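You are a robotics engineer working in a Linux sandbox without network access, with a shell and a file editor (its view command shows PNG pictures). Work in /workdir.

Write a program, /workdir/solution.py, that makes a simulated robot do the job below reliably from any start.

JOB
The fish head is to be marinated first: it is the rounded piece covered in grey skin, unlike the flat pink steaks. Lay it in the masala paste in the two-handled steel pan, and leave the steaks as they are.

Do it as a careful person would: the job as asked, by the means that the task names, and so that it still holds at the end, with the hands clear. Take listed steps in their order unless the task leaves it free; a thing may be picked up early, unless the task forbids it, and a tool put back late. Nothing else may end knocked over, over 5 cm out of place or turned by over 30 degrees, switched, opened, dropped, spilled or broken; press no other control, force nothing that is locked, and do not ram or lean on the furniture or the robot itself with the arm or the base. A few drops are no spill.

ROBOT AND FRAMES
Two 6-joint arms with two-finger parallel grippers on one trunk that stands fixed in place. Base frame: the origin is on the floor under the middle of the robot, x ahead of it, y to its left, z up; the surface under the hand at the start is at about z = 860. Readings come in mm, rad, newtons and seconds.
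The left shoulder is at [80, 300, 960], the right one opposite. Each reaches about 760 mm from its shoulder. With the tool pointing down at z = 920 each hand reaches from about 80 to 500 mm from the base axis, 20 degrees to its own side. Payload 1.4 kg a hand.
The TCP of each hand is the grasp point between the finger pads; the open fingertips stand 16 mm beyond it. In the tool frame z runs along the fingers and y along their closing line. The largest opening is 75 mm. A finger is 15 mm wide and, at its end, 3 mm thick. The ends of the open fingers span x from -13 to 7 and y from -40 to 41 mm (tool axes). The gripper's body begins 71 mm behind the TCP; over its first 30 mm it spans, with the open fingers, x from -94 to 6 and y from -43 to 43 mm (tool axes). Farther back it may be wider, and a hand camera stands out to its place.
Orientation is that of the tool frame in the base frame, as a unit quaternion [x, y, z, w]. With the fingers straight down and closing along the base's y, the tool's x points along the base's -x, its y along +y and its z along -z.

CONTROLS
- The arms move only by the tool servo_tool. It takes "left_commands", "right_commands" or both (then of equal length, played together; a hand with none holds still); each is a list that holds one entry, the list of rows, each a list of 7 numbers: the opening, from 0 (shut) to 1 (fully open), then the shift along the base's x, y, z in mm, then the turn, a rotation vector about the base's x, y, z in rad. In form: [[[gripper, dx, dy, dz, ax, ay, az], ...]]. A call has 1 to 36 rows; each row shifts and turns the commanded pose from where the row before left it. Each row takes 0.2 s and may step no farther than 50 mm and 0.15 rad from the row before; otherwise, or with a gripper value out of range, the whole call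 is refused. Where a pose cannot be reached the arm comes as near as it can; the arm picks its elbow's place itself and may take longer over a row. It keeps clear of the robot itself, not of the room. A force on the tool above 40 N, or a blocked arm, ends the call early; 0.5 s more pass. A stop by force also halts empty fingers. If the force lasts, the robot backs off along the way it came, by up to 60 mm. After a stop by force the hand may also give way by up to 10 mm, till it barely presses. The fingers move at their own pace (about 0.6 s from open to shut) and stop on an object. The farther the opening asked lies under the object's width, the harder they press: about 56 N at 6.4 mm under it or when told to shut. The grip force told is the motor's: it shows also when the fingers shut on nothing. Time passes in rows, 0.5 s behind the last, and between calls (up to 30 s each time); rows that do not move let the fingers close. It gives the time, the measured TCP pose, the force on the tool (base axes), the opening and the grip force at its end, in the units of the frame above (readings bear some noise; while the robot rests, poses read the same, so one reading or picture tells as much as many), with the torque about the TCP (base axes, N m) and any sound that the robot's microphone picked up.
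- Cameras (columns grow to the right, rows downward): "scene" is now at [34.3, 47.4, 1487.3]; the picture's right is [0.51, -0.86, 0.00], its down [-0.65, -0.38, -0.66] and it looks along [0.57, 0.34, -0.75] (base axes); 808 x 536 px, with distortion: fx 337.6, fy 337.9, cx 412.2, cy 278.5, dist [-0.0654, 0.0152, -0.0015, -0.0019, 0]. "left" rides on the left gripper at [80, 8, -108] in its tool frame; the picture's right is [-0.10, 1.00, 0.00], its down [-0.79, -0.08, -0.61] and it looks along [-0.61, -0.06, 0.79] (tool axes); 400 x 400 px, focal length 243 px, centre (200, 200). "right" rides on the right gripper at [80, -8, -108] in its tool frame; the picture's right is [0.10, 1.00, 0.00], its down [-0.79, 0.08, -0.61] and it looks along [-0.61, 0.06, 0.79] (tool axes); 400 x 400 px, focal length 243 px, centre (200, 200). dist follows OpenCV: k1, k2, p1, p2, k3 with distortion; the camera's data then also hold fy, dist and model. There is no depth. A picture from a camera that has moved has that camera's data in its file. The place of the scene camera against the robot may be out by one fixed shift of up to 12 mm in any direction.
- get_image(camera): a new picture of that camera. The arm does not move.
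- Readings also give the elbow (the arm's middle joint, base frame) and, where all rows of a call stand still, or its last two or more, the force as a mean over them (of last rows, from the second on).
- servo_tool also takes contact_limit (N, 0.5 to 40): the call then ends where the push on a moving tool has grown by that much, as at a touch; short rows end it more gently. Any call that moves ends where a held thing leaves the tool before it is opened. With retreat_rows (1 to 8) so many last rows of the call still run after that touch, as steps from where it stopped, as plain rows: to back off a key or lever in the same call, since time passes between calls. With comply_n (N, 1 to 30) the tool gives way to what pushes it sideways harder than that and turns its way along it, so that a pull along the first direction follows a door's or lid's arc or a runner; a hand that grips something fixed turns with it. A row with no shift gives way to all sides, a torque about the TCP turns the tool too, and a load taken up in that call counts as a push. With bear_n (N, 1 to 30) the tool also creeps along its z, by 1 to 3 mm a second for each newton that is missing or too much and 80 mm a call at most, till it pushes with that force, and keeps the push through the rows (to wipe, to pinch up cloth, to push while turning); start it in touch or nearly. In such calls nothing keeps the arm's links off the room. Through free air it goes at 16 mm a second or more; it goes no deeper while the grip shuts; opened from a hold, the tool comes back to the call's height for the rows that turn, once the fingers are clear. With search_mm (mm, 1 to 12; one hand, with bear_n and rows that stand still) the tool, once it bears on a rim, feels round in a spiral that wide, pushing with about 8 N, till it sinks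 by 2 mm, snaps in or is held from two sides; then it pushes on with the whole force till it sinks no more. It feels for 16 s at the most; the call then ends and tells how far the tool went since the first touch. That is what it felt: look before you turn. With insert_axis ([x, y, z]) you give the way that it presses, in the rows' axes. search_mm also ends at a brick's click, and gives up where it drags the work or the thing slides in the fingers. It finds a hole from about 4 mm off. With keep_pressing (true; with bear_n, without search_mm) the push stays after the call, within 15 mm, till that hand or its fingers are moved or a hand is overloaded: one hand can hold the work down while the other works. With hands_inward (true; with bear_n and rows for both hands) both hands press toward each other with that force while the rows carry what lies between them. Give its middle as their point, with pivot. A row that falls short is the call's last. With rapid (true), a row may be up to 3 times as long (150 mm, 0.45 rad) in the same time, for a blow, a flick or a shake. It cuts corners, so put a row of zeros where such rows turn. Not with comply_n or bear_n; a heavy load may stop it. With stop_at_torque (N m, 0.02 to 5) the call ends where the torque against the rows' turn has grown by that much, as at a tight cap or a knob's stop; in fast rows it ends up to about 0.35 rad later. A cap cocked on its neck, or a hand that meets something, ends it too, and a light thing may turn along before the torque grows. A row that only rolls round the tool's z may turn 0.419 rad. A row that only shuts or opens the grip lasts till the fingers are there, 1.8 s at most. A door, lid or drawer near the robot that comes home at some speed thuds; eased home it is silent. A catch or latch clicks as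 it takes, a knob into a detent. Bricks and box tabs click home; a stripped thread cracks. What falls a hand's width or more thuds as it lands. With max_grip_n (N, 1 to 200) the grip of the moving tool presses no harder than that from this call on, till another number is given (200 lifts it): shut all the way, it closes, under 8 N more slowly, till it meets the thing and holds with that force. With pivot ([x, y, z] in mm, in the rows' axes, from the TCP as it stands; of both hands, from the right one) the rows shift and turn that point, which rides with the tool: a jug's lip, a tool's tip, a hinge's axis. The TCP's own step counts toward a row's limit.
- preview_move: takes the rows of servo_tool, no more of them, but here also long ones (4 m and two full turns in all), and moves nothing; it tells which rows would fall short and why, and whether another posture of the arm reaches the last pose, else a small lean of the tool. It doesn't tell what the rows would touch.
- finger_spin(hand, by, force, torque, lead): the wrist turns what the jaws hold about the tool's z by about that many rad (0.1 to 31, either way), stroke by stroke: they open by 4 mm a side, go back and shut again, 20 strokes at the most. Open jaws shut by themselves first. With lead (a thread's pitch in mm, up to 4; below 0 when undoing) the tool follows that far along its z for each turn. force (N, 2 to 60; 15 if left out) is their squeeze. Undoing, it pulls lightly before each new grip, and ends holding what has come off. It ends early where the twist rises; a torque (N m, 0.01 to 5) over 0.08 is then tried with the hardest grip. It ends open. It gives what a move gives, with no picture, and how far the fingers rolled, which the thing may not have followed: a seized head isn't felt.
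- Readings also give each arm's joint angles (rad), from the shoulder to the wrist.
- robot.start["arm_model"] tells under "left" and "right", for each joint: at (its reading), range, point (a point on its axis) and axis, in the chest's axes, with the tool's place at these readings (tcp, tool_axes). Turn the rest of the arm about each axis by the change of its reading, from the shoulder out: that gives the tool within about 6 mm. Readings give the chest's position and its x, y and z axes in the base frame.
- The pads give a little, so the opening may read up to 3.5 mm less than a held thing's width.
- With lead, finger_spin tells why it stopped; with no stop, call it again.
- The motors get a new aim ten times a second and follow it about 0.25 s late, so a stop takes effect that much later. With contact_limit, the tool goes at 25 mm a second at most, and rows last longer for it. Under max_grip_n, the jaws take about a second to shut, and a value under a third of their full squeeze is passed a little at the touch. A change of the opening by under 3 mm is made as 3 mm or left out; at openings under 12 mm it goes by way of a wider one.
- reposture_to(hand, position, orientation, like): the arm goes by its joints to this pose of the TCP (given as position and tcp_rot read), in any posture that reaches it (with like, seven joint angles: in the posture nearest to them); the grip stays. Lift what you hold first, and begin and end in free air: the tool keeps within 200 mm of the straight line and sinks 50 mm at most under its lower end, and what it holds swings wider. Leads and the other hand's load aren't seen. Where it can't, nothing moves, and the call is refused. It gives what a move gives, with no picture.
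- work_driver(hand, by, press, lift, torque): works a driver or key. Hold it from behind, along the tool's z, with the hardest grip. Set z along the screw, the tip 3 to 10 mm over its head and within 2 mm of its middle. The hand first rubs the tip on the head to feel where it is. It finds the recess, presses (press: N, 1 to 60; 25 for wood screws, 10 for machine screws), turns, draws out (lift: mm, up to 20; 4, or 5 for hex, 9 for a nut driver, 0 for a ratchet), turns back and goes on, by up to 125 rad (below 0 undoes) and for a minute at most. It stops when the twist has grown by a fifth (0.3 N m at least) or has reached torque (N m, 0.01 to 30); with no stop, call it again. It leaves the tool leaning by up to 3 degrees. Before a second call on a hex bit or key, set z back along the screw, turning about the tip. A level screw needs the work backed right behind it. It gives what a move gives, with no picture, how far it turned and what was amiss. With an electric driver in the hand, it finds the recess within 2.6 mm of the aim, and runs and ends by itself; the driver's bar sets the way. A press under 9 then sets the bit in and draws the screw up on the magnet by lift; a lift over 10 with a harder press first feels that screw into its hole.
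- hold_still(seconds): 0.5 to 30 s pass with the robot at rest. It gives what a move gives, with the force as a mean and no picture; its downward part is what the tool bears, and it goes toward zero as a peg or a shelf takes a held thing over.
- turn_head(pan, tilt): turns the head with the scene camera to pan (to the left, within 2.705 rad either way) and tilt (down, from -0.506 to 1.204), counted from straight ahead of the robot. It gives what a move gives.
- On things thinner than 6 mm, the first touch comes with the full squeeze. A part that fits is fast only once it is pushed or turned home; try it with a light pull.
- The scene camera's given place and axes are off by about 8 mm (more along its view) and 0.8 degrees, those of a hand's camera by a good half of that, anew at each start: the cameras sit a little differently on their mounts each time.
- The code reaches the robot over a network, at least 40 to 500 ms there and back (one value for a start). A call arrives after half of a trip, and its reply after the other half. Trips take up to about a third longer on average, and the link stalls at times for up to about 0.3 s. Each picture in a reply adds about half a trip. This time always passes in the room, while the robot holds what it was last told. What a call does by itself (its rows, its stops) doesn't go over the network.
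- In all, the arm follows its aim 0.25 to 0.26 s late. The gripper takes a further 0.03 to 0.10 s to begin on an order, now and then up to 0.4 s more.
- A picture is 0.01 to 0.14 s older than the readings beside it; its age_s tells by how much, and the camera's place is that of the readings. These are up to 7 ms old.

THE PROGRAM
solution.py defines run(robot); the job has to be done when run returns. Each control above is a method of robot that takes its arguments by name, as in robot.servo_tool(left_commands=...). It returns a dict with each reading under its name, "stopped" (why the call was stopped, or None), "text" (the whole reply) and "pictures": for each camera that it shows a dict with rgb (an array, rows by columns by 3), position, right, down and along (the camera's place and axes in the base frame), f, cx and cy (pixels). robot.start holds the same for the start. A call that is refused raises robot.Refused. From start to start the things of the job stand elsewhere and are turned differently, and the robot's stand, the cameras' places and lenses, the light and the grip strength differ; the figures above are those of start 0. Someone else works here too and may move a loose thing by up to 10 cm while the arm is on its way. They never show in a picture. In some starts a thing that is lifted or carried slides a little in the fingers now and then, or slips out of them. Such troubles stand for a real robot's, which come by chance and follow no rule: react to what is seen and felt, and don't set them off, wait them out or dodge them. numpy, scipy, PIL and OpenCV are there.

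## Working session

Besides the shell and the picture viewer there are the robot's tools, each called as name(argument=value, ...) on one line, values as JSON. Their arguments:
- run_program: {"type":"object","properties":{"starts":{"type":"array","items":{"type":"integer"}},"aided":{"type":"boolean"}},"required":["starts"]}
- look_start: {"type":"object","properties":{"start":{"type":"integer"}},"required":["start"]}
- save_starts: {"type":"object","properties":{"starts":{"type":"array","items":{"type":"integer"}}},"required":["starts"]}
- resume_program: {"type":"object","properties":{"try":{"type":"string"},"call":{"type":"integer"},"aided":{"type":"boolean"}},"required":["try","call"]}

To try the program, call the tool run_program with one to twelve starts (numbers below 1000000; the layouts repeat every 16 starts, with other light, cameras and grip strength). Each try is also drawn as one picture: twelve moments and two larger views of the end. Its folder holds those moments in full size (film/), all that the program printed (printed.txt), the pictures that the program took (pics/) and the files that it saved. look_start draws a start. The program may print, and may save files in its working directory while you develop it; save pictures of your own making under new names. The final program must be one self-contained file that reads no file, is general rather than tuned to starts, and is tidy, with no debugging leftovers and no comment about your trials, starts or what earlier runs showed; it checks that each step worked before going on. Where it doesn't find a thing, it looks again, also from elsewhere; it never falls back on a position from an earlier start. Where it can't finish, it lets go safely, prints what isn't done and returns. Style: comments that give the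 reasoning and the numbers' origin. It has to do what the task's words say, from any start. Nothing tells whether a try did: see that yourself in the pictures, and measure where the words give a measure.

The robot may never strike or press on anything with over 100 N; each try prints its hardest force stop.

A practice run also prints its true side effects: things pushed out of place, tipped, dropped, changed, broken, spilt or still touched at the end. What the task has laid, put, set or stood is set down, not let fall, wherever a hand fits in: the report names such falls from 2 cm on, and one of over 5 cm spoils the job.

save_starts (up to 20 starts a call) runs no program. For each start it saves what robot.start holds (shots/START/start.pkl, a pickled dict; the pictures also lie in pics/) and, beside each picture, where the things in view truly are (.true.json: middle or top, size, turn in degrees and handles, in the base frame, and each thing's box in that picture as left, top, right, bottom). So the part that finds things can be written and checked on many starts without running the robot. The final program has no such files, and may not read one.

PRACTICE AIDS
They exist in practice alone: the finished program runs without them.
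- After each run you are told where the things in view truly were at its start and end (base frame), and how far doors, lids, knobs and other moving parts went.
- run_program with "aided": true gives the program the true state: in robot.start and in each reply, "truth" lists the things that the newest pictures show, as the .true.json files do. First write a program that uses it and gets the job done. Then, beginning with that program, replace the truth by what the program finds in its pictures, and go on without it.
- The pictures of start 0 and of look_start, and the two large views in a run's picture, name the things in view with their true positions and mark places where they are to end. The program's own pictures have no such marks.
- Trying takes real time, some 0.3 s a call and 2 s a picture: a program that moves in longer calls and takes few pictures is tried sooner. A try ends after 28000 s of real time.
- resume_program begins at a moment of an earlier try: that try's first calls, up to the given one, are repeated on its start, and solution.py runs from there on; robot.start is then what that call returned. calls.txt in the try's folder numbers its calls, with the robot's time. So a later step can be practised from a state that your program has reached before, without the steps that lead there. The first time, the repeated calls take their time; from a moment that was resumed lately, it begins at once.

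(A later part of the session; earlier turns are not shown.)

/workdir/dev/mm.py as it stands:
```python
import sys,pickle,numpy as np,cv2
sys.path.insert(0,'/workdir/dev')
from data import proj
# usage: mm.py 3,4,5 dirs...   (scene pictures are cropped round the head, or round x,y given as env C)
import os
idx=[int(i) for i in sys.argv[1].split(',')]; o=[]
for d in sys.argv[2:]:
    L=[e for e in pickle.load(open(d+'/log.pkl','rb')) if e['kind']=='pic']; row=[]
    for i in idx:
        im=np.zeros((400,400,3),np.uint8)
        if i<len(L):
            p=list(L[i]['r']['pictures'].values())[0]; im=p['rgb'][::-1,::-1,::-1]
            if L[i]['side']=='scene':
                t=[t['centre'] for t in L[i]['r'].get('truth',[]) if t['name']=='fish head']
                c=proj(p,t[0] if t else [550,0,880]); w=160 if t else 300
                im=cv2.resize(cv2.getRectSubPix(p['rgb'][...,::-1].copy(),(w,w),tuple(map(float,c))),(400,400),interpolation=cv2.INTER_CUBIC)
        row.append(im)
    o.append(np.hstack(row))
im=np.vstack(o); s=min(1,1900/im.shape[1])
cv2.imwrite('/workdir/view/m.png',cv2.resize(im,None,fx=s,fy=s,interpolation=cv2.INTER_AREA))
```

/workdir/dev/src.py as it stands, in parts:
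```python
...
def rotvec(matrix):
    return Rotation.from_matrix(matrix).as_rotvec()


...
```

run_program(starts=[64,65,67,69,71,72,74,77,78,79,81,84], aided=true)

```text
start 64: the program ran to its end; ended at 86 s after 50 calls; force stops 0; side effects: none; picture: runs/012_start64/film.png
truly, at the start (base frame, mm): fish head middle [707.0, 55.0, 877.0]; kadai top [440.0, 8.0, 864.0], turned -176.0 degrees; mustard cup middle [652.0, -351.0, 885.0], turned -90.0 degrees; garam masala cup middle [635.0, -458.0, 885.0], turned -90.0 degrees; kadai pan middle [440.0, 8.0, 907.0], turned -176.0 degrees; round spice box middle [674.0, -409.0, 890.0], turned -90.0 degrees; coriander cup middle [713.0, -361.0, 885.0], turned -90.0 degrees; top counter unit drawer middle [521.0, 585.0, 736.0], slid to 0.0 (shut 0.0, open 475.0); turmeric cup middle [735.0, -419.0, 885.0], turned -90.0 degrees; spice spoon middle [737.0, -431.0, 907.0], turned -110.0 degrees; semolina plate middle [715.0, 480.0, 873.0], turned -90.0 degrees; bag of flour middle [511.0, 134.0, 568.0], turned -90.0 degrees; spice box lid middle [626.0, -651.0, 874.0], turned -90.0 degrees; blue work mat middle [784.0, -133.0, 861.0], turned -90.0 degrees; second counter unit drawer middle [521.0, 585.0, 591.0], slid to 0.0 (shut 0.0, open 475.0); green leaf platter middle [822.0, 186.0, 874.0], turned -90.0 degrees
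truly, at the end (base frame, mm): fish head middle [439.0, 12.0, 878.0]; kadai top [440.0, 8.0, 864.0], turned -176.0 degrees; cumin cup middle [613.0, -399.0, 885.0], turned -90.0 degrees; kadai pan middle [440.0, 8.0, 907.0], turned -176.0 degrees; mustard cup middle [652.0, -351.0, 885.0], turned -90.0 degrees; garam masala cup middle [635.0, -458.0, 885.0], turned -90.0 degrees; chilli cup middle [674.0, -409.0, 885.0], turned -90.0 degrees; round spice box middle [674.0, -409.0, 890.0], turned -90.0 degrees; coriander cup middle [713.0, -361.0, 885.0], turned -90.0 degrees; black pepper cup middle [696.0, -467.0, 884.0], turned -90.0 degrees; top counter unit drawer middle [521.0, 585.0, 736.0], slid to 0.0 (shut 0.0, open 475.0)
truly, parts that move: top counter unit drawer slides from 0 (shut) to 475 (open) mm: 0 at the start, 0 to 0 on the way, 0 at the end; second counter unit drawer slides from 0 (shut) to 475 (open) mm: 0 at the start, 0 to 0 on the way, 0 at the end; left stove knob turns from 0 (shut) to 170 (open) degrees: 0 at the start, 0 to 0 on the way, 0 at the end
Done: the fish head lies in the paste.

start 65: the program ran to its end; ended at 78 s after 48 calls; force stops 0; side effects: none; picture: runs/012_start65/film.png
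truly, at the start (base frame, mm): fish head middle [707.0, -145.0, 877.0]; kadai top [384.0, -183.0, 864.0], turned 3.0 degrees; kadai pan middle [384.0, -183.0, 907.0], turned 3.0 degrees; top counter unit drawer middle [521.0, 385.0, 736.0], slid to 0.0 (shut 0.0, open 475.0); large fish steak middle [748.0, -203.0, 871.0]; blue work mat middle [784.0, -333.0, 861.0], turned -90.0 degrees; large fish steak middle [789.0, -275.0, 872.0]; steel chopping board middle [787.0, -200.0, 862.0], turned -90.0 degrees; semolina plate middle [715.0, 280.0, 873.0], turned -90.0 degrees; second counter unit drawer middle [521.0, 385.0, 591.0], slid to 0.0 (shut 0.0, open 475.0); medium fish steak middle [822.0, -220.0, 871.0]; scrap of fish skin middle [812.0, -186.0, 865.0]; small fish steak middle [806.0, -145.0, 873.0]; chilli cup middle [674.0, -609.0, 885.0], turned -90.0 degrees; round spice box middle [674.0, -609.0, 890.0], turned -90.0 degrees; teaspoon middle [690.0, 485.0, 867.0], turned -5.0 degrees
truly, at the end (base frame, mm): fish head middle [377.0, -181.0, 878.0]; kadai top [384.0, -183.0, 864.0], turned 3.0 degrees; kadai pan middle [384.0, -183.0, 907.0], turned 3.0 degrees; top counter unit drawer middle [521.0, 385.0, 736.0], slid to 0.0 (shut 0.0, open 475.0); cumin cup middle [613.0, -599.0, 885.0], turned -90.0 degrees; mustard cup middle [652.0, -551.0, 885.0], turned -90.0 degrees; semolina plate middle [715.0, 280.0, 873.0], turned -90.0 degrees
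truly, parts that move: top counter unit drawer slides from 0 (shut) to 475 (open) mm: 0 at the start, 0 to 0 on the way, 0 at the end; second counter unit drawer slides from 0 (shut) to 475 (open) mm: 0 at the start, 0 to 0 on the way, 0 at the end; left stove knob turns from 0 (shut) to 170 (open) degrees: 0 at the start, 0 to 0 on the way, 0 at the end; right stove knob turns from 0 (shut) to 170 (open) degrees: 0 at the start, 0 to 0 on the way, 0 at the end; left counter cupboard door turns from 0 (shut) to 108 (open) degrees: 0 at the start, 0 to 0 on the way, 0 at the end
Done: the fish head lies in the paste.

start 67: the program ran to its end; ended at 84 s after 50 calls; force stops 0; side effects: none; picture: runs/012_start67/film.png
truly, at the start (base frame, mm): fish head middle [707.0, 105.0, 877.0]; kadai top [404.0, -133.0, 864.0], turned -14.0 degrees; mustard cup middle [652.0, -301.0, 885.0], turned -90.0 degrees; garam masala cup middle [635.0, -408.0, 885.0], turned -90.0 degrees; chilli cup middle [674.0, -359.0, 885.0], turned -90.0 degrees; round spice box middle [674.0, -359.0, 890.0], turned -90.0 degrees; kadai pan middle [404.0, -133.0, 907.0], turned -14.0 degrees; coriander cup middle [713.0, -311.0, 885.0], turned -90.0 degrees; black pepper cup middle [696.0, -417.0, 884.0], turned -90.0 degrees; turmeric cup middle [735.0, -369.0, 885.0], turned -90.0 degrees; spice spoon middle [737.0, -381.0, 907.0], turned -110.0 degrees; spice box lid middle [626.0, -601.0, 874.0], turned -90.0 degrees; tomato middle [843.0, -371.0, 890.0]; blue work mat middle [784.0, -83.0, 861.0], turned -90.0 degrees; bag of flour middle [511.0, 184.0, 568.0], turned -90.0 degrees; top counter unit drawer middle [521.0, 635.0, 736.0], slid to 0.0 (shut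 0.0, open 475.0)
truly, at the end (base frame, mm): fish head middle [404.0, -138.0, 878.0]; kadai top [404.0, -133.0, 864.0], turned -14.0 degrees; kadai pan middle [404.0, -133.0, 907.0], turned -14.0 degrees; cumin cup middle [613.0, -349.0, 885.0], turned -90.0 degrees; garam masala cup middle [635.0, -408.0, 885.0], turned -90.0 degrees; mustard cup middle [652.0, -301.0, 885.0], turned -90.0 degrees; chilli cup middle [674.0, -359.0, 885.0], turned -90.0 degrees; round spice box middle [674.0, -359.0, 890.0], turned -90.0 degrees; black pepper cup middle [696.0, -417.0, 884.0], turned -90.0 degrees; coriander cup middle [713.0, -311.0, 885.0], turned -90.0 degrees; spice box lid middle [626.0, -601.0, 874.0], turned -90.0 degrees
truly, parts that move: top counter unit drawer slides from 0 (shut) to 475 (open) mm: 0 at the start, 0 to 0 on the way, 0 at the end; left stove knob turns from 0 (shut) to 170 (open) degrees: 0 at the start, 0 to 0 on the way, 0 at the end
Done: the fish head lies in the paste.

start 69: the program ran to its end; ended at 143 s after 67 calls; force stops 0; side effects: none; picture: runs/012_start69/film.png
truly, at the start (base frame, mm): fish head middle [707.0, 155.0, 877.0]; kadai top [401.0, -103.0, 864.0], turned 164.0 degrees; garam masala cup middle [640.0, -358.0, 885.0], turned -89.0 degrees; mustard cup middle [654.0, -252.0, 885.0], turned -89.0 degrees; chilli cup middle [678.0, -309.0, 885.0], turned -89.0 degrees; round spice box middle [678.0, -309.0, 890.0], turned -89.0 degrees; coriander cup middle [716.0, -260.0, 885.0], turned -89.0 degrees; turmeric cup middle [740.0, -318.0, 885.0], turned -89.0 degrees; kadai pan middle [401.0, -103.0, 907.0], turned 164.0 degrees; spice spoon middle [742.0, -330.0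, 907.0], turned -109.0 degrees; spice box lid middle [626.0, -551.0, 874.0], turned -90.0 degrees; tomato middle [843.0, -321.0, 890.0]; clear bottle middle [804.0, -484.0, 941.0], turned -90.0 degrees; bag of flour middle [511.0, 234.0, 568.0], turned -90.0 degrees; red bottle cap middle [804.0, -484.0, 1017.0], turned -90.0 degrees; blue work mat middle [784.0, -33.0, 861.0], turned -90.0 degrees
truly, at the end (base frame, mm): fish head middle [404.0, -104.0, 878.0]; kadai top [401.0, -103.0, 864.0], turned 164.0 degrees; kadai pan middle [401.0, -103.0, 907.0], turned 164.0 degrees; cumin cup middle [616.0, -301.0, 885.0], turned -89.0 degrees; garam masala cup middle [640.0, -358.0, 885.0], turned -89.0 degrees; mustard cup middle [655.0, -252.0, 885.0], turned -89.0 degrees; chilli cup middle [678.0, -309.0, 885.0], turned -89.0 degrees; round spice box middle [678.0, -309.0, 890.0], turned -89.0 degrees; spice box lid middle [626.0, -551.0, 874.0], turned -90.0 degrees; black pepper cup middle [702.0, -367.0, 884.0], turned -89.0 degrees; coriander cup middle [716.0, -260.0, 885.0], turned -89.0 degrees
truly, parts that move: left stove knob turns from 0 (shut) to 170 (open) degrees: 0 at the start, 0 to 0 on the way, 0 at the end; right stove knob turns from 0 (shut) to 170 (open) degrees: 0 at the start, 0 to 0 on the way, 0 at the end
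Looking again: the fingers do not get down around the fish head.
Done: the fish head lies in the paste.

start 71: the program ran to its end; ended at 86 s after 48 calls; force stops 0; side effects: none; picture: runs/012_start71/film.png
truly, at the start (base frame, mm): fish head middle [707.0, 55.0, 877.0]; kadai top [399.0, -92.0, 864.0], turned 88.0 degrees; kadai pan middle [399.0, -92.0, 907.0], turned 88.0 degrees; mustard cup middle [652.0, -351.0, 885.0], turned -90.0 degrees; garam masala cup middle [635.0, -458.0, 885.0], turned -90.0 degrees; chilli cup middle [674.0, -409.0, 885.0], turned -90.0 degrees; round spice box middle [674.0, -409.0, 890.0], turned -90.0 degrees; coriander cup middle [713.0, -361.0, 885.0], turned -90.0 degrees; black pepper cup middle [696.0, -467.0, 884.0], turned -90.0 degrees; top counter unit drawer middle [521.0, 585.0, 736.0], slid to 0.0 (shut 0.0, open 475.0); turmeric cup middle [735.0, -419.0, 885.0], turned -90.0 degrees; spice spoon middle [737.0, -431.0, 907.0], turned -110.0 degrees; semolina plate middle [715.0, 480.0, 873.0], turned -90.0 degrees; bag of flour middle [511.0, 134.0, 568.0], turned -90.0 degrees; spice box lid middle [626.0, -651.0, 874.0], turned -90.0 degrees; blue work mat middle [784.0, -133.0, 861.0], turned -90.0 degrees
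truly, at the end (base frame, mm): fish head middle [400.0, -82.0, 878.0]; kadai top [399.0, -92.0, 864.0], turned 88.0 degrees; kadai pan middle [399.0, -92.0, 907.0], turned 88.0 degrees; cumin cup middle [613.0, -399.0, 885.0], turned -90.0 degrees; mustard cup middle [652.0, -351.0, 885.0], turned -90.0 degrees; garam masala cup middle [635.0, -458.0, 885.0], turned -90.0 degrees; chilli cup middle [674.0, -409.0, 885.0], turned -90.0 degrees; round spice box middle [674.0, -409.0, 890.0], turned -90.0 degrees; coriander cup middle [713.0, -361.0, 885.0], turned -90.0 degrees; top counter unit drawer middle [521.0, 585.0, 736.0], slid to 0.0 (shut 0.0, open 475.0); black pepper cup middle [696.0, -467.0, 884.0], turned -90.0 degrees
truly, parts that move: top counter unit drawer slides from 0 (shut) to 475 (open) mm: 0 at the start, 0 to 0 on the way, 0 at the end; left stove knob turns from 0 (shut) to 170 (open) degrees: 0 at the start, 0 to 0 on the way, 0 at the end
Done: the fish head lies in the paste.

start 72: the program ran to its end; ended at 91 s after 40 calls; force stops 2, the hardest at 40 N; side effects: none; picture: runs/012_start72/film.png
truly, at the start (base frame, mm): fish head middle [707.0, 55.0, 877.0]; kadai top [453.0, -42.0, 864.0], turned 0.0 degrees; mustard cup middle [652.0, -351.0, 885.0], turned -90.0 degrees; kadai pan middle [453.0, -42.0, 907.0], turned 0.0 degrees; garam masala cup middle [635.0, -458.0, 885.0], turned -90.0 degrees; round spice box middle [674.0, -409.0, 890.0], turned -90.0 degrees; coriander cup middle [713.0, -361.0, 885.0], turned -90.0 degrees; black pepper cup middle [696.0, -467.0, 884.0], turned -90.0 degrees; top counter unit drawer middle [521.0, 585.0, 736.0], slid to 0.0 (shut 0.0, open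 475.0); semolina plate middle [715.0, 480.0, 873.0], turned -90.0 degrees; bag of flour middle [511.0, 134.0, 568.0], turned -90.0 degrees; blue work mat middle [784.0, -133.0, 861.0], turned -90.0 degrees; second counter unit drawer middle [521.0, 585.0, 591.0], slid to 0.0 (shut 0.0, open 475.0); green leaf platter middle [822.0, 186.0, 874.0], turned -90.0 degrees
truly, at the end (base frame, mm): fish head middle [707.0, 55.0, 877.0]; kadai top [453.0, -42.0, 864.0], turned 0.0 degrees; large fish steak middle [748.0, -3.0, 871.0]; steel chopping board middle [787.0, 0.0, 862.0], turned -90.0 degrees; small fish steak middle [806.0, 55.0, 873.0]; scrap of fish skin middle [812.0, 14.0, 865.0]; medium fish steak middle [822.0, -20.0, 871.0]; large fish steak middle [789.0, -75.0, 872.0]; small fish steak middle [863.0, 59.0, 871.0]; green leaf platter middle [822.0, 186.0, 874.0], turned -90.0 degrees; medium fish steak middle [875.0, 22.0, 873.0]; blue work mat middle [784.0, -133.0, 861.0], turned -90.0 degrees; kadai pan middle [453.0, -42.0, 907.0], turned 0.0 degrees; small fish steak middle [901.0, -24.0, 873.0]; small fish steak middle [897.0, -73.0, 872.0]; left stove knob middle [984.0, 55.0, 906.0], turned to 0.0 degrees (shut 0.0, open 170.0)
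truly, parts that move: top counter unit drawer slides from 0 (shut) to 475 (open) mm: 0 at the start, 0 to 0 on the way, 0 at the end; second counter unit drawer slides from 0 (shut) to 475 (open) mm: 0 at the start, 0 to 0 on the way, 0 at the end; left stove knob turns from 0 (shut) to 170 (open) degrees: 0 at the start, 0 to 0 on the way, 0 at the end
Looking again: the fish head is no longer where it lay.
Looking again: the left arm was stopped in row 6 (left hand): the force on the tool passed its limit at 40 N (the readings are from after the stop); the commanded pose is now the measured one.
Looking again: the hand camera does not show the fish head where it lay.
Not done.

start 74: the program ran to its end; ended at 88 s after 34 calls; force stops 0; side effects: none; picture: runs/012_start74/film.png
truly, at the start (base frame, mm): fish head middle [707.0, 55.0, 877.0]; kadai top [451.0, -142.0, 864.0], turned -3.0 degrees; kadai pan middle [451.0, -142.0, 907.0], turned -3.0 degrees; cumin cup middle [613.0, -399.0, 885.0], turned -90.0 degrees; top counter unit drawer middle [521.0, 585.0, 736.0], slid to 0.0 (shut 0.0, open 475.0); mustard cup middle [652.0, -351.0, 885.0], turned -90.0 degrees; garam masala cup middle [635.0, -458.0, 885.0], turned -90.0 degrees; semolina plate middle [715.0, 480.0, 873.0], turned -90.0 degrees; chilli cup middle [674.0, -409.0, 885.0], turned -90.0 degrees; round spice box middle [674.0, -409.0, 890.0], turned -90.0 degrees; bag of flour middle [511.0, 134.0, 568.0], turned -90.0 degrees; coriander cup middle [713.0, -361.0, 885.0], turned -90.0 degrees; black pepper cup middle [696.0, -467.0, 884.0], turned -90.0 degrees; second counter unit drawer middle [521.0, 585.0, 591.0], slid to 0.0 (shut 0.0, open 475.0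); green leaf platter middle [822.0, 186.0, 874.0], turned -90.0 degrees; turmeric cup middle [735.0, -419.0, 885.0], turned -90.0 degrees
truly, at the end (base frame, mm): fish head middle [707.0, 55.0, 877.0]; kadai top [451.0, -142.0, 864.0], turned -3.0 degrees; kadai pan middle [451.0, -142.0, 907.0], turned -3.0 degrees; cumin cup middle [613.0, -399.0, 885.0], turned -90.0 degrees; mustard cup middle [652.0, -351.0, 885.0], turned -90.0 degrees; garam masala cup middle [635.0, -458.0, 885.0], turned -90.0 degrees; chilli cup middle [674.0, -409.0, 885.0], turned -90.0 degrees; round spice box middle [674.0, -409.0, 890.0], turned -90.0 degrees; top counter unit drawer middle [521.0, 585.0, 736.0], slid to 0.0 (shut 0.0, open 475.0); coriander cup middle [713.0, -361.0, 885.0], turned -90.0 degrees; black pepper cup middle [696.0, -467.0, 884.0], turned -90.0 degrees
truly, parts that move: top counter unit drawer slides from 0 (shut) to 475 (open) mm: 0 at the start, 0 to 0 on the way, 0 at the end; second counter unit drawer slides from 0 (shut) to 475 (open) mm: 0 at the start, 0 to 0 on the way, 0 at the end; left stove knob turns from 0 (shut) to 170 (open) degrees: 0 at the start, 0 to 0 on the way, 0 at the end
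Looking again: the fish head is no longer where it lay.
Looking again: the fish head is no longer where it lay.
Looking again: the fish head is no longer where it lay.
Not done.

start 77: the program ran to its end; ended at 91 s after 46 calls; force stops 0; side effects: none; picture: runs/012_start77/film.png
truly, at the start (base frame, mm): fish head middle [757.0, 105.0, 877.0]; kadai top [452.0, 64.0, 864.0], turned 22.0 degrees; kadai pan middle [452.0, 64.0, 907.0], turned 22.0 degrees; cumin cup middle [663.0, -349.0, 885.0], turned -90.0 degrees; mustard cup middle [702.0, -301.0, 885.0], turned -90.0 degrees; chilli cup middle [724.0, -359.0, 885.0], turned -90.0 degrees; round spice box middle [724.0, -359.0, 890.0], turned -90.0 degrees; coriander cup middle [763.0, -311.0, 885.0], turned -90.0 degrees; black pepper cup middle [746.0, -417.0, 884.0], turned -90.0 degrees; bag of flour middle [561.0, 184.0, 568.0], turned -90.0 degrees; turmeric cup middle [785.0, -369.0, 885.0], turned -90.0 degrees; spice spoon middle [787.0, -381.0, 907.0], turned -110.0 degrees; top counter unit drawer middle [571.0, 635.0, 736.0], slid to 0.0 (shut 0.0, open 475.0); spice box lid middle [676.0, -601.0, 874.0], turned -90.0 degrees; semolina plate middle [765.0, 530.0, 873.0], turned -90.0 degrees
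truly, at the end (base frame, mm): fish head middle [450.0, 58.0, 878.0]; kadai top [452.0, 64.0, 864.0], turned 22.0 degrees; kadai pan middle [452.0, 64.0, 907.0], turned 22.0 degrees; cumin cup middle [663.0, -349.0, 885.0], turned -90.0 degrees; garam masala cup middle [685.0, -408.0, 885.0], turned -90.0 degrees; mustard cup middle [702.0, -301.0, 885.0], turned -90.0 degrees; chilli cup middle [724.0, -359.0, 885.0], turned -90.0 degrees; round spice box middle [724.0, -359.0, 890.0], turned -90.0 degrees
truly, parts that move: top counter unit drawer slides from 0 (shut) to 475 (open) mm: 0 at the start, 0 to 0 on the way, 0 at the end; left stove knob turns from 0 (shut) to 170 (open) degrees: 0 at the start, 0 to 0 on the way, 0 at the end; right stove knob turns from 0 (shut) to 170 (open) degrees: 0 at the start, 0 to 0 on the way, 0 at the end; left counter cupboard door turns from 0 (shut) to 108 (open) degrees: 0 at the start, 0 to 0 on the way, 0 at the end
Done: the fish head lies in the paste.

start 78: the program ran to its end; ended at 87 s after 47 calls; force stops 0; side effects: none; picture: runs/012_start78/film.png
truly, at the start (base frame, mm): fish head middle [707.0, 55.0, 877.0]; kadai top [448.0, 36.0, 864.0], turned 179.0 degrees; cumin cup middle [613.0, -399.0, 885.0], turned -90.0 degrees; mustard cup middle [652.0, -351.0, 885.0], turned -90.0 degrees; kadai pan middle [448.0, 36.0, 907.0], turned 179.0 degrees; garam masala cup middle [635.0, -458.0, 885.0], turned -90.0 degrees; chilli cup middle [674.0, -409.0, 885.0], turned -90.0 degrees; round spice box middle [674.0, -409.0, 890.0], turned -90.0 degrees; coriander cup middle [713.0, -361.0, 885.0], turned -90.0 degrees; black pepper cup middle [696.0, -467.0, 884.0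], turned -90.0 degrees; top counter unit drawer middle [521.0, 585.0, 736.0], slid to 0.0 (shut 0.0, open 475.0); turmeric cup middle [735.0, -419.0, 885.0], turned -90.0 degrees; spice spoon middle [737.0, -431.0, 907.0], turned -110.0 degrees; semolina plate middle [715.0, 480.0, 873.0], turned -90.0 degrees; bag of flour middle [511.0, 134.0, 568.0], turned -90.0 degrees; spice box lid middle [626.0, -651.0, 874.0], turned -90.0 degrees
truly, at the end (base frame, mm): fish head middle [445.0, 36.0, 878.0]; kadai top [448.0, 36.0, 864.0], turned 179.0 degrees; kadai pan middle [448.0, 36.0, 907.0], turned 179.0 degrees; cumin cup middle [613.0, -399.0, 885.0], turned -90.0 degrees; mustard cup middle [652.0, -351.0, 885.0], turned -90.0 degrees; garam masala cup middle [635.0, -458.0, 885.0], turned -90.0 degrees; chilli cup middle [674.0, -409.0, 885.0], turned -90.0 degrees; round spice box middle [674.0, -409.0, 890.0], turned -90.0 degrees; coriander cup middle [713.0, -361.0, 885.0], turned -90.0 degrees; top counter unit drawer middle [521.0, 585.0, 736.0], slid to 0.0 (shut 0.0, open 475.0); black pepper cup middle [696.0, -467.0, 884.0], turned -90.0 degrees
truly, parts that move: top counter unit drawer slides from 0 (shut) to 475 (open) mm: 0 at the start, 0 to 0 on the way, 0 at the end; left stove knob turns from 0 (shut) to 170 (open) degrees: 0 at the start, 0 to 0 on the way, 0 at the end; right stove knob turns from 0 (shut) to 170 (open) degrees: 0 at the start, 0 to 0 on the way, 0 at the end
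Done: the fish head lies in the paste.

start 79: the program ran to its end; ended at 85 s after 47 calls; force stops 0; side effects: none; picture: runs/012_start79/film.png
truly, at the start (base frame, mm): fish head middle [707.0, 55.0, 877.0]; kadai top [412.0, -70.0, 864.0], turned -179.0 degrees; kadai pan middle [412.0, -70.0, 907.0], turned -179.0 degrees; mustard cup middle [652.0, -351.0, 885.0], turned -90.0 degrees; garam masala cup middle [635.0, -458.0, 885.0], turned -90.0 degrees; chilli cup middle [674.0, -409.0, 885.0], turned -90.0 degrees; round spice box middle [674.0, -409.0, 890.0], turned -90.0 degrees; coriander cup middle [713.0, -361.0, 885.0], turned -90.0 degrees; black pepper cup middle [696.0, -467.0, 884.0], turned -90.0 degrees; top counter unit drawer middle [521.0, 585.0, 736.0], slid to 0.0 (shut 0.0, open 475.0); turmeric cup middle [735.0, -419.0, 885.0], turned -90.0 degrees; spice spoon middle [737.0, -431.0, 907.0], turned -110.0 degrees; semolina plate middle [715.0, 480.0, 873.0], turned -90.0 degrees; bag of flour middle [511.0, 134.0, 568.0], turned -90.0 degrees; spice box lid middle [626.0, -651.0, 874.0], turned -90.0 degrees; blue work mat middle [784.0, -133.0, 861.0], turned -90.0 degrees
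truly, at the end (base frame, mm): fish head middle [401.0, -54.0, 878.0]; kadai top [412.0, -70.0, 864.0], turned -179.0 degrees; kadai pan middle [412.0, -70.0, 907.0], turned -179.0 degrees; cumin cup middle [613.0, -399.0, 885.0], turned -90.0 degrees; mustard cup middle [652.0, -351.0, 885.0], turned -90.0 degrees; garam masala cup middle [635.0, -458.0, 885.0], turned -90.0 degrees; chilli cup middle [674.0, -409.0, 885.0], turned -90.0 degrees; round spice box middle [674.0, -409.0, 890.0], turned -90.0 degrees; coriander cup middle [713.0, -361.0, 885.0], turned -90.0 degrees; top counter unit drawer middle [521.0, 585.0, 736.0], slid to 0.0 (shut 0.0, open 475.0); black pepper cup middle [696.0, -467.0, 884.0], turned -90.0 degrees
truly, parts that move: top counter unit drawer slides from 0 (shut) to 475 (open) mm: 0 at the start, 0 to 0 on the way, 0 at the end; left stove knob turns from 0 (shut) to 170 (open) degrees: 0 at the start, 0 to 0 on the way, 0 at the end; right stove knob turns from 0 (shut) to 170 (open) degrees: 0 at the start, 0 to 0 on the way, 0 at the end; left counter cupboard door turns from 0 (shut) to 108 (open) degrees: 0 at the start, 0 to 0 on the way, 0 at the end
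Done: the fish head lies in the paste.

start 81: the program ran to its end; ended at 78 s after 48 calls; force stops 0; side effects: none; picture: runs/012_start81/film.png
truly, at the start (base frame, mm): fish head middle [707.0, -145.0, 877.0]; kadai top [384.0, -183.0, 864.0], turned 3.0 degrees; kadai pan middle [384.0, -183.0, 907.0], turned 3.0 degrees; top counter unit drawer middle [521.0, 385.0, 736.0], slid to 0.0 (shut 0.0, open 475.0); large fish steak middle [748.0, -203.0, 871.0]; blue work mat middle [784.0, -333.0, 861.0], turned -90.0 degrees; large fish steak middle [789.0, -275.0, 872.0]; steel chopping board middle [787.0, -200.0, 862.0], turned -90.0 degrees; semolina plate middle [715.0, 280.0, 873.0], turned -90.0 degrees; second counter unit drawer middle [521.0, 385.0, 591.0], slid to 0.0 (shut 0.0, open 475.0); medium fish steak middle [822.0, -220.0, 871.0]; coriander cup middle [713.0, -561.0, 885.0], turned -90.0 degrees; small fish steak middle [806.0, -145.0, 873.0]; chilli cup middle [674.0, -609.0, 885.0], turned -90.0 degrees; round spice box middle [674.0, -609.0, 890.0], turned -90.0 degrees; teaspoon middle [690.0, 485.0, 867.0], turned -5.0 degrees
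truly, at the end (base frame, mm): fish head middle [391.0, -175.0, 878.0]; kadai top [384.0, -183.0, 864.0], turned 3.0 degrees; kadai pan middle [384.0, -183.0, 907.0], turned 3.0 degrees; top counter unit drawer middle [521.0, 385.0, 736.0], slid to 0.0 (shut 0.0, open 475.0); cumin cup middle [613.0, -599.0, 885.0], turned -90.0 degrees; mustard cup middle [652.0, -551.0, 885.0], turned -90.0 degrees; semolina plate middle [715.0, 280.0, 873.0], turned -90.0 degrees
truly, parts that move: top counter unit drawer slides from 0 (shut) to 475 (open) mm: 0 at the start, 0 to 0 on the way, 0 at the end; second counter unit drawer slides from 0 (shut) to 475 (open) mm: 0 at the start, 0 to 0 on the way, 0 at the end; left stove knob turns from 0 (shut) to 170 (open) degrees: 0 at the start, 0 to 0 on the way, 0 at the end; right stove knob turns from 0 (shut) to 170 (open) degrees: 0 at the start, 0 to 0 on the way, 0 at the end; left counter cupboard door turns from 0 (shut) to 108 (open) degrees: 0 at the start, 0 to 0 on the way, 0 at the end
Done: the fish head lies in the paste.

start 84: the program ran to its end; ended at 99 s after 49 calls; force stops 0; side effects: none; picture: runs/012_start84/film.png
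truly, at the start (base frame, mm): fish head middle [757.0, 105.0, 877.0]; kadai top [460.0, -27.0, 864.0], turned -93.0 degrees; cumin cup middle [663.0, -349.0, 885.0], turned -90.0 degrees; kadai pan middle [460.0, -27.0, 907.0], turned -93.0 degrees; mustard cup middle [702.0, -301.0, 885.0], turned -90.0 degrees; chilli cup middle [724.0, -359.0, 885.0], turned -90.0 degrees; round spice box middle [724.0, -359.0, 890.0], turned -90.0 degrees; coriander cup middle [763.0, -311.0, 885.0], turned -90.0 degrees; black pepper cup middle [746.0, -417.0, 884.0], turned -90.0 degrees; bag of flour middle [561.0, 184.0, 568.0], turned -90.0 degrees; turmeric cup middle [785.0, -369.0, 885.0], turned -90.0 degrees; spice spoon middle [787.0, -381.0, 907.0], turned -110.0 degrees; top counter unit drawer middle [571.0, 635.0, 736.0], slid to 0.0 (shut 0.0, open 475.0); spice box lid middle [676.0, -601.0, 874.0], turned -90.0 degrees; semolina plate middle [765.0, 530.0, 873.0], turned -90.0 degrees
truly, at the end (base frame, mm): fish head middle [472.0, -34.0, 878.0]; kadai top [460.0, -27.0, 864.0], turned -93.0 degrees; kadai pan middle [460.0, -27.0, 907.0], turned -93.0 degrees; cumin cup middle [663.0, -349.0, 885.0], turned -90.0 degrees; garam masala cup middle [685.0, -408.0, 885.0], turned -90.0 degrees; mustard cup middle [702.0, -301.0, 885.0], turned -90.0 degrees; chilli cup middle [724.0, -359.0, 885.0], turned -90.0 degrees; round spice box middle [724.0, -359.0, 890.0], turned -90.0 degrees
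truly, parts that move: top counter unit drawer slides from 0 (shut) to 475 (open) mm: 0 at the start, 0 to 0 on the way, 0 at the end; left stove knob turns from 0 (shut) to 170 (open) degrees: 0 at the start, 0 to 0 on the way, 0 at the end; right stove knob turns from 0 (shut) to 170 (open) degrees: 0 at the start, 0 to 0 on the way, 0 at the end; left counter cupboard door turns from 0 (shut) to 108 (open) degrees: 0 at the start, 0 to 0 on the way, 0 at the end
Done: the fish head lies in the paste.
```

```bash
cd /workdir; grep -v -e 'scene pan' -e cover runs/012_start72/log.txt | sed -n '5,48p' | cut -c1-135; echo; grep -v -e ' mv' -e ' pic' -e 'scene pan' -e cover runs/012_start74/log.txt | head -14| cut -c1-130; echo; grep -B9 -m1 miss runs/012_start69/log.txt | cut -c1-130; grep -e far -e near -e calib runs/012_start69/log.txt;  grep -H MOVED runs/012*/log.txt | sed 's/.*start//' | cut -c1-120 | awk -F/ '!s[$1]++'; python dev/mm.py 1,3,4,5,6,7 runs/012_start72 runs/012_start74 runs/012_start69
```

```text
 pic 0 scene [707 55 877] [453 -42 907]
scene head 0.89 [702 64 883] -0.03
 mv l 14 [300 330 1020] err [-1.1 0.3 -1.4] gap 75 F [2.8 -0.4 0.5]  
 mv l 17 [549 123 1037] err [-1.0 2.5 4.5] gap 75 F [-9.3 3.6 -5.3]  
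 pic 1 left [707 55 877] [453 -42 907]
calib 0.63 [-10.0 -1.5 -5.1]
far 0.73 [712 42 902] -0.03
 pic 2 scene [707 55 877] [453 -42 907]
grasp left 3.56 yaw -5.00 tilt 56 short 8.00 h 8.00 gap 63 room 10 clear 64
 mv l 26 [638 78 1025] err [2.5 1.1 10.5] gap 75 F [-6.5 2.1 -1.2]  
 pic 3 left [707 55 877] [453 -42 907]
near 0.09 [710 33 893] 0.10
 mv l 28 [549 123 1037] err [-1.0 2.4 -8.4] gap 75 F [12.5 -4.3 5.2]  
 mv l 31 [300 330 1020] err [3.6 0.5 0.2] gap 75 F [5.4 -0.6 3.8]  
 pic 4 scene [707 55 877] [453 -42 907]
scene head 0.89 [708 65 879] -0.02
 mv l 37 [300 330 1020] err [3.1 0.6 -0.4] gap 75 F [3.3 -0.2 1.8]  
 mv l 40 [549 123 1037] err [-1.4 1.4 2.8] gap 75 F [-9.4 4.7 -5.2]  
 pic 5 left [707 55 877] [453 -42 907]
far 0.73 [714 43 901] -0.00
 pic 6 scene [707 55 877] [453 -42 907]
grasp left 3.70 yaw -5.00 tilt 58 short 8.00 h 8.00 gap 64 room 11 clear 64
 mv l 50 [639 79 1024] err [0.6 1.2 1.6] gap 75 F [6.0 -1.9 1.7]  
 pic 7 left [707 55 877] [453 -42 907]
near 0.82 [715 43 917] 0.02
grasp left 3.74 yaw -5.00 tilt 58 short 8.00 h 8.00 gap 64 room 11 clear 68
 mv l 53 [682 58 989] err [2.4 1.5 18.4] gap 75 F [2.9 -0.7 0.9]  
 pic 8 left [707 55 877] [453 -42 907]
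near 0.80 [726 40 934] 0.03
grasp left 4.87 yaw 5.00 tilt 58 short 17 h 8.00 gap 62 room 13 clear 47
head 0.80 [721 42 931] 0.02
 mv l 58 [682 58 989] err [-8.7 5.9 -37] gap 62 F [8.6 -2.7 1.1]  
 mv l 59 [690 51 964] err [-7.0 6.3 -29.7] gap 62 F [13.8 -5.4 1.7]  
 mv l 61 [705 47 939] err [-7.3 5.6 -19.7] gap 62 F [-14.2 5.2 -1.6]  
 mv l 62 [710 43 953] err [-11.2 7.7 -34] gap 62 F [-26.9 12.2 -5.7]  
 mv l 63 [710 43 956] err [-19.5 11.4 -67] gap 62 F [-5.0 1.7 -2.9] stopped in row 1 (left hand): the force on the tool passed its limi
 mv l 65 [682 58 989] err [-3.8 -0.7 -19.6] gap 62 F [11.4 -4.2 0.8] stopped in row 6 (left hand): the force on the tool passed its lim
 pic 9 scene [707 55 877] [453 -42 907]
scene head 0.60 [589 -70 869] 4.73
 pic 10 scene [707 55 877] [453 -42 907]
scene head 0.60 [519 369 864] 3.00
 pic 11 scene [707 55 877] [453 -42 907]
scene head 0.61 [585 -66 879] 4.80
 mv r 83 [300 -330 1020] err [-0.3 -0.6 0.1] gap 75 F [-0.3 0.1 0.4]  

scene head 0.90 [708 50 884] -0.03
calib 0.62 [-8.1 1.1 0.2]
far 0.82 [712 49 903] 6.25
grasp left 4.63 yaw -10 tilt 56 short 11 h 8.00 gap 65 room 10 clear 136
near 0.10 [707 44 904] 6.26
scene head 0.89 [710 50 881] -0.02
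far 0.82 [712 49 902] 6.28
grasp left 4.79 yaw -10 tilt 56 short 11 h 8.00 gap 66 room 10 clear 137
near 0.09 [709 47 903] 6.28
scene head 0.90 [707 50 885] -0.03
far 0.83 [714 48 901] 6.29
grasp left 4.77 yaw -10 tilt 56 short 11 h 8.00 gap 67 room 10 clear 136
near 0.09 [714 49 895] 6.34

grasp left 3.39 yaw -15 tilt 48 short 8.00 h 8.00 gap 64 room 11 clear 196
head 0.85 [710 153 892] -0.02
 mv l 39 [674 172 968] err [0.2 1.9 -10.9] gap 64 F [0.6 -0.2 -1.2]  
 mv l 41 [689 162 925] err [1.4 1.3 -2.9] gap 64 F [9.7 -1.3 2.1]  
 mv l 43 [702 155 900] err [1.6 0.9 7.1] gap 64 F [-11.4 1.9 -1.6]  
 mv l 44 [701 155 895] err [-0.0 1.8 2.0] gap 64 F [-12.6 3.1 -0.6]  
 mv l 46 [702 154 897] err [2.2 1.1 6.3] gap 64 F [-12.7 2.6 -0.6]  
 mv l 47 [700 154 894] err [1.7 1.1 -5.7] gap 64 F [13.2 -2.3 2.4]  
 mv l 48 [700 154 902] err [0.6 0.6 -11.9] gap 64 F [7.2 -1.5 -0.9]  
miss [1.0 0.5 9.5]
calib 0.63 [-10.7 -4.2 6.3]
far 0.86 [709 153 889] -0.03
near 0.88 [708 156 896] -0.01
near 0.85 [711 151 890] -0.02
far 0.87 [705 154 892] 0.00
near 0.88 [705 156 894] 0.01
near 0.86 [708 153 890] 0.02
```

View /workdir/view/m.png

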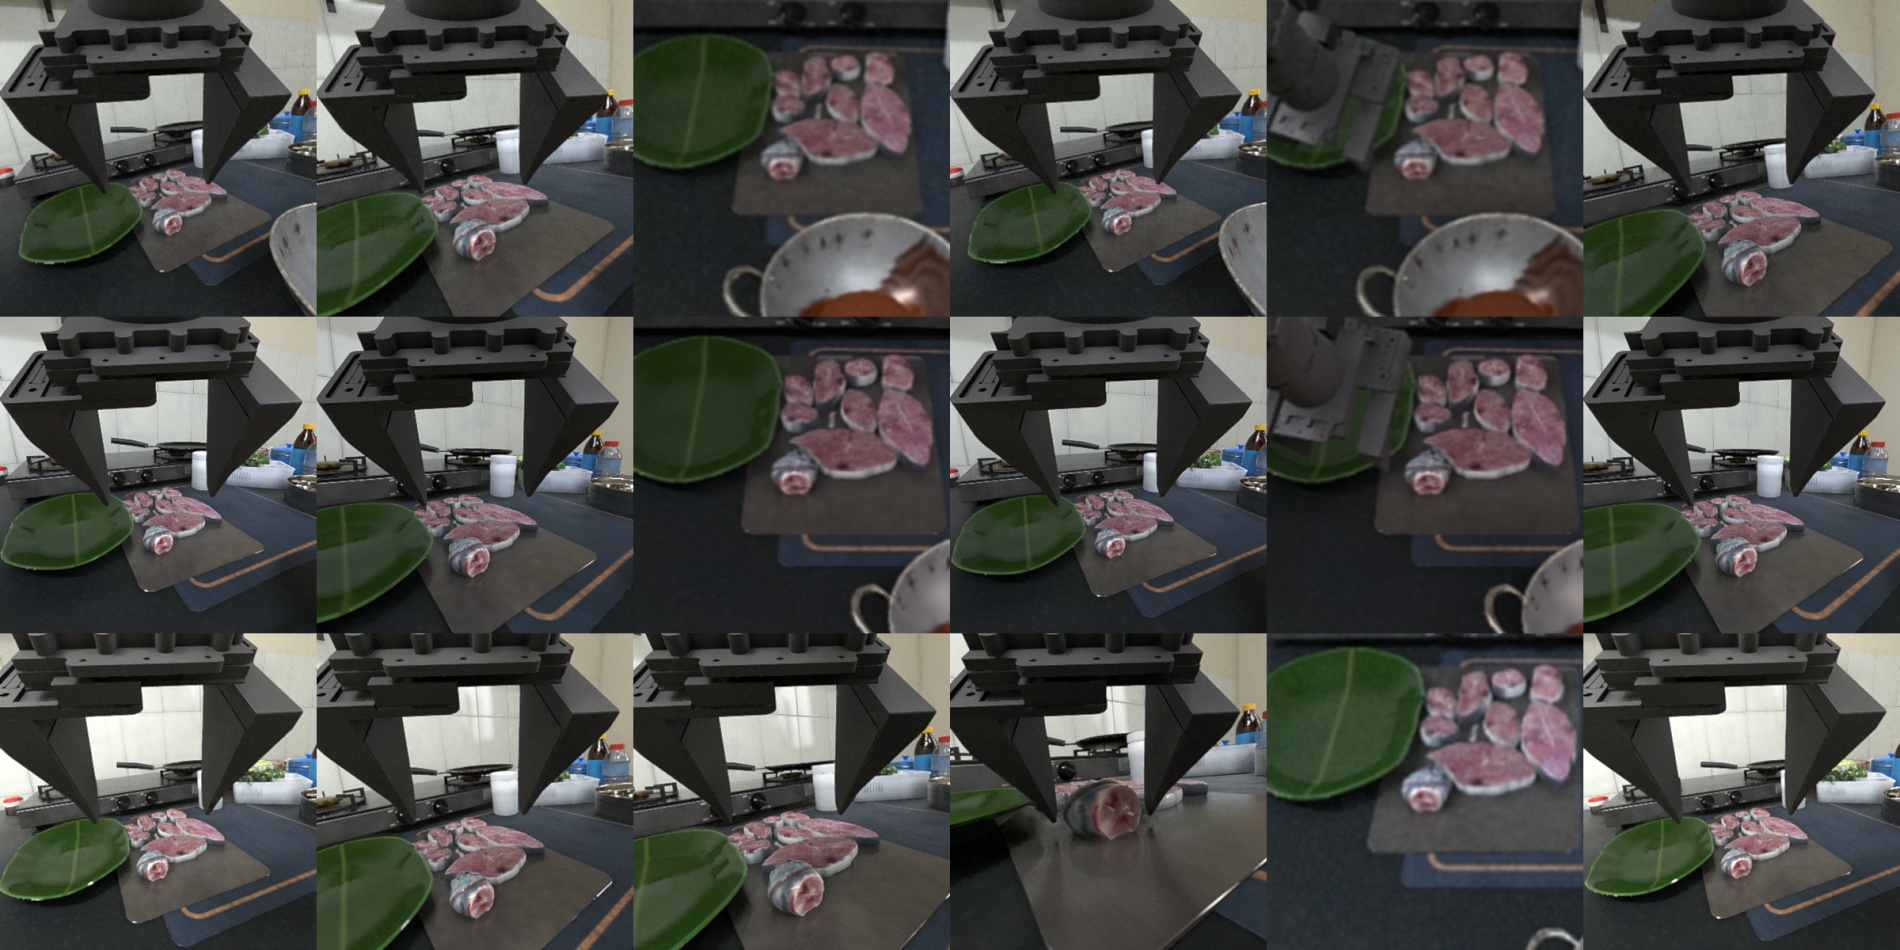

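```bash
cd /workdir/dev; cat > t8.py <<'E'
import pickle,sys
from src import *
np.set_printoptions(suppress=True,linewidth=200,precision=3)
L=pickle.load(open(f'../runs/{sys.argv[1]}/log.pkl','rb')); a,b=float(sys.argv[2]),float(sys.argv[3]); t=0
for e in L:
    if e['kind']=='move':
        r=e['r']; t=r['t']; h=e['side']
        if a<t<b: print(t,'aim',e['aim'][0].round(),'at',e['pose'][0],np.degrees(rotvec(e['pose'][1]@e['aim'][1].T)).round(1),r[h+'_joint angles'],r['chest position'],[l for l in r['text'].split('\n') if ':' not in l or l.split(':')[0] not in r and 'allow' not in l])
    elif e['kind']=='pic' and e['side']!='scene' and a<t<b:
        p=e['r']['pictures'][e['side']]; P=e['pose']; print('   pic cam in tool',((p['position']-P[0])@P[1]).round(1),(p['along']@P[1]),p['age_s'],e['r'].get('t'))
E
python t8.py 012_start72 15 66; python t8.py 012_start74 15 30
```

```text
16.6 aim [ 549.  123. 1037.] at [ 548.4  125.1 1041.5] [-0.4 -0.3  0.2] [0.342, 0.525, 0.0, 1.026, 0.885, 1.567, 0.002] [0.1, 0.0, 960.0] []
   pic cam in tool [  81.7    7.4 -106.3] [-0.609 -0.058  0.791] 0.047 None
26.1 aim [ 638.   78. 1025.] at [ 640.1   79.4 1035.2] [-0.6 -1.7  0.6] [0.347, 0.983, 0.0, 0.349, 0.93, 1.491, -0.07] [0.1, 0.0, 960.0] []
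   pic cam in tool [  81.7    7.6 -106.2] [-0.608 -0.059  0.792] 0.046 None
28.1 aim [ 549.  123. 1037.] at [ 548.4  125.  1028.6] [ 0.6  1.6 -0.2] [0.344, 0.56, 0.0, 1.007, 0.906, 1.567, -0.007] [0.1, 0.0, 960.0] []
30.7 aim [ 300.  330. 1020.] at [ 303.7  330.5 1020.2] [ 0.3 -0.1 -0.3] [-0.122, -0.162, 0.0, 1.801, 1.243, 1.543, -0.124] [0.1, 0.0, 960.0] []
37.2 aim [ 300.  330. 1020.] at [ 303.2  330.6 1019.6] [ 0.3  0.1 -0.2] [-0.122, -0.162, 0.0, 1.803, 1.243, 1.543, -0.124] [0.1, 0.0, 960.0] []
40.0 aim [ 549.  123. 1037.] at [ 548.   124.1 1039.8] [-0.5 -0.4  0.4] [0.344, 0.522, 0.0, 1.038, 0.873, 1.567, 0.005] [0.1, 0.0, 960.0] []
   pic cam in tool [  81.5    8.  -106.4] [-0.609 -0.061  0.791] 0.024 None
49.5 aim [ 639.   79. 1024.] at [ 639.6   79.7 1026. ] [-0.2 -0.4  0.4] [0.346, 0.88, 0.0, 0.593, 0.78, 1.487, -0.07] [0.2, 0.0, 960.0] []
   pic cam in tool [  83.1    7.4 -105.8] [-0.606 -0.058  0.794] 0.047 None
53.2 aim [682.  58. 989.] at [ 683.9   59.5 1007.4] [-0.8 -2.3  0.2] [0.349, 1.079, 0.0, 0.377, 0.679, 1.482, -0.063] [0.1, 0.0, 960.0] []
   pic cam in tool [  80.7    7.6 -106.6] [-0.612 -0.059  0.789] 0.019 None
58.0 aim [682.  58. 989.] at [672.8  63.9 951.9] [1.9 4.8 0.2] [0.349, 1.094, 0.0, 0.483, 0.686, 1.484, -0.063] [0.1, 0.0, 960.0] []
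59.2 aim [690.  51. 964.] at [683.4  57.5 934.7] [ 1.2  4.1 -0. ] [0.387, 1.061, 0.0, 0.658, 0.489, 1.651, 0.059] [0.1, 0.0, 960.0] []
60.8 aim [705.  47. 939.] at [697.5  52.6 919.7] [ 0.7  2.9 -0.1] [0.386, 1.162, 0.0, 0.534, 0.487, 1.651, 0.059] [0.1, 0.0, 960.0] []
62.3 aim [710.  43. 953.] at [698.6  50.9 919.4] [1.3 5.1 0.1] [0.387, 1.197, 0.0, 0.461, 0.529, 1.653, 0.065] [-0.0, 0.0, 960.0] []
63.0 aim [710.  43. 956.] at [690.9  54.5 889.1] [ 3.1 10.6  0.2] [0.387, 1.234, 0.0, 0.466, 0.564, 1.651, 0.065] [0.1, 0.0, 960.0] []
65.4 aim [682.  58. 989.] at [677.7  57.3 969.4] [0.2 2.3 0.3] [0.356, 1.1, 0.0, 0.435, 0.679, 1.482, -0.049] [0.1, 0.0, 960.0] []
17.6 aim [ 556.  111. 1037.] at [ 553.6  112.  1039.9] [-0.5 -0.5  0.2] [0.363, 0.571, 0.0, 0.965, 0.897, 1.569, 0.005] [0.1, -0.0, 959.9] []
   pic cam in tool [  80.8    8.1 -107. ] [-0.608 -0.061  0.792] 0.035 None
28.0 aim [ 638.   93. 1026.] at [ 638.7   90.2 1040.2] [-0.7 -2.1  0.2] [0.312, 0.951, 0.0, 0.393, 0.925, 1.4, -0.152] [0.1, -0.0, 959.9] []
   pic cam in tool [  80.     8.  -109.6] [-0.611 -0.063  0.789] 0.039 None
```

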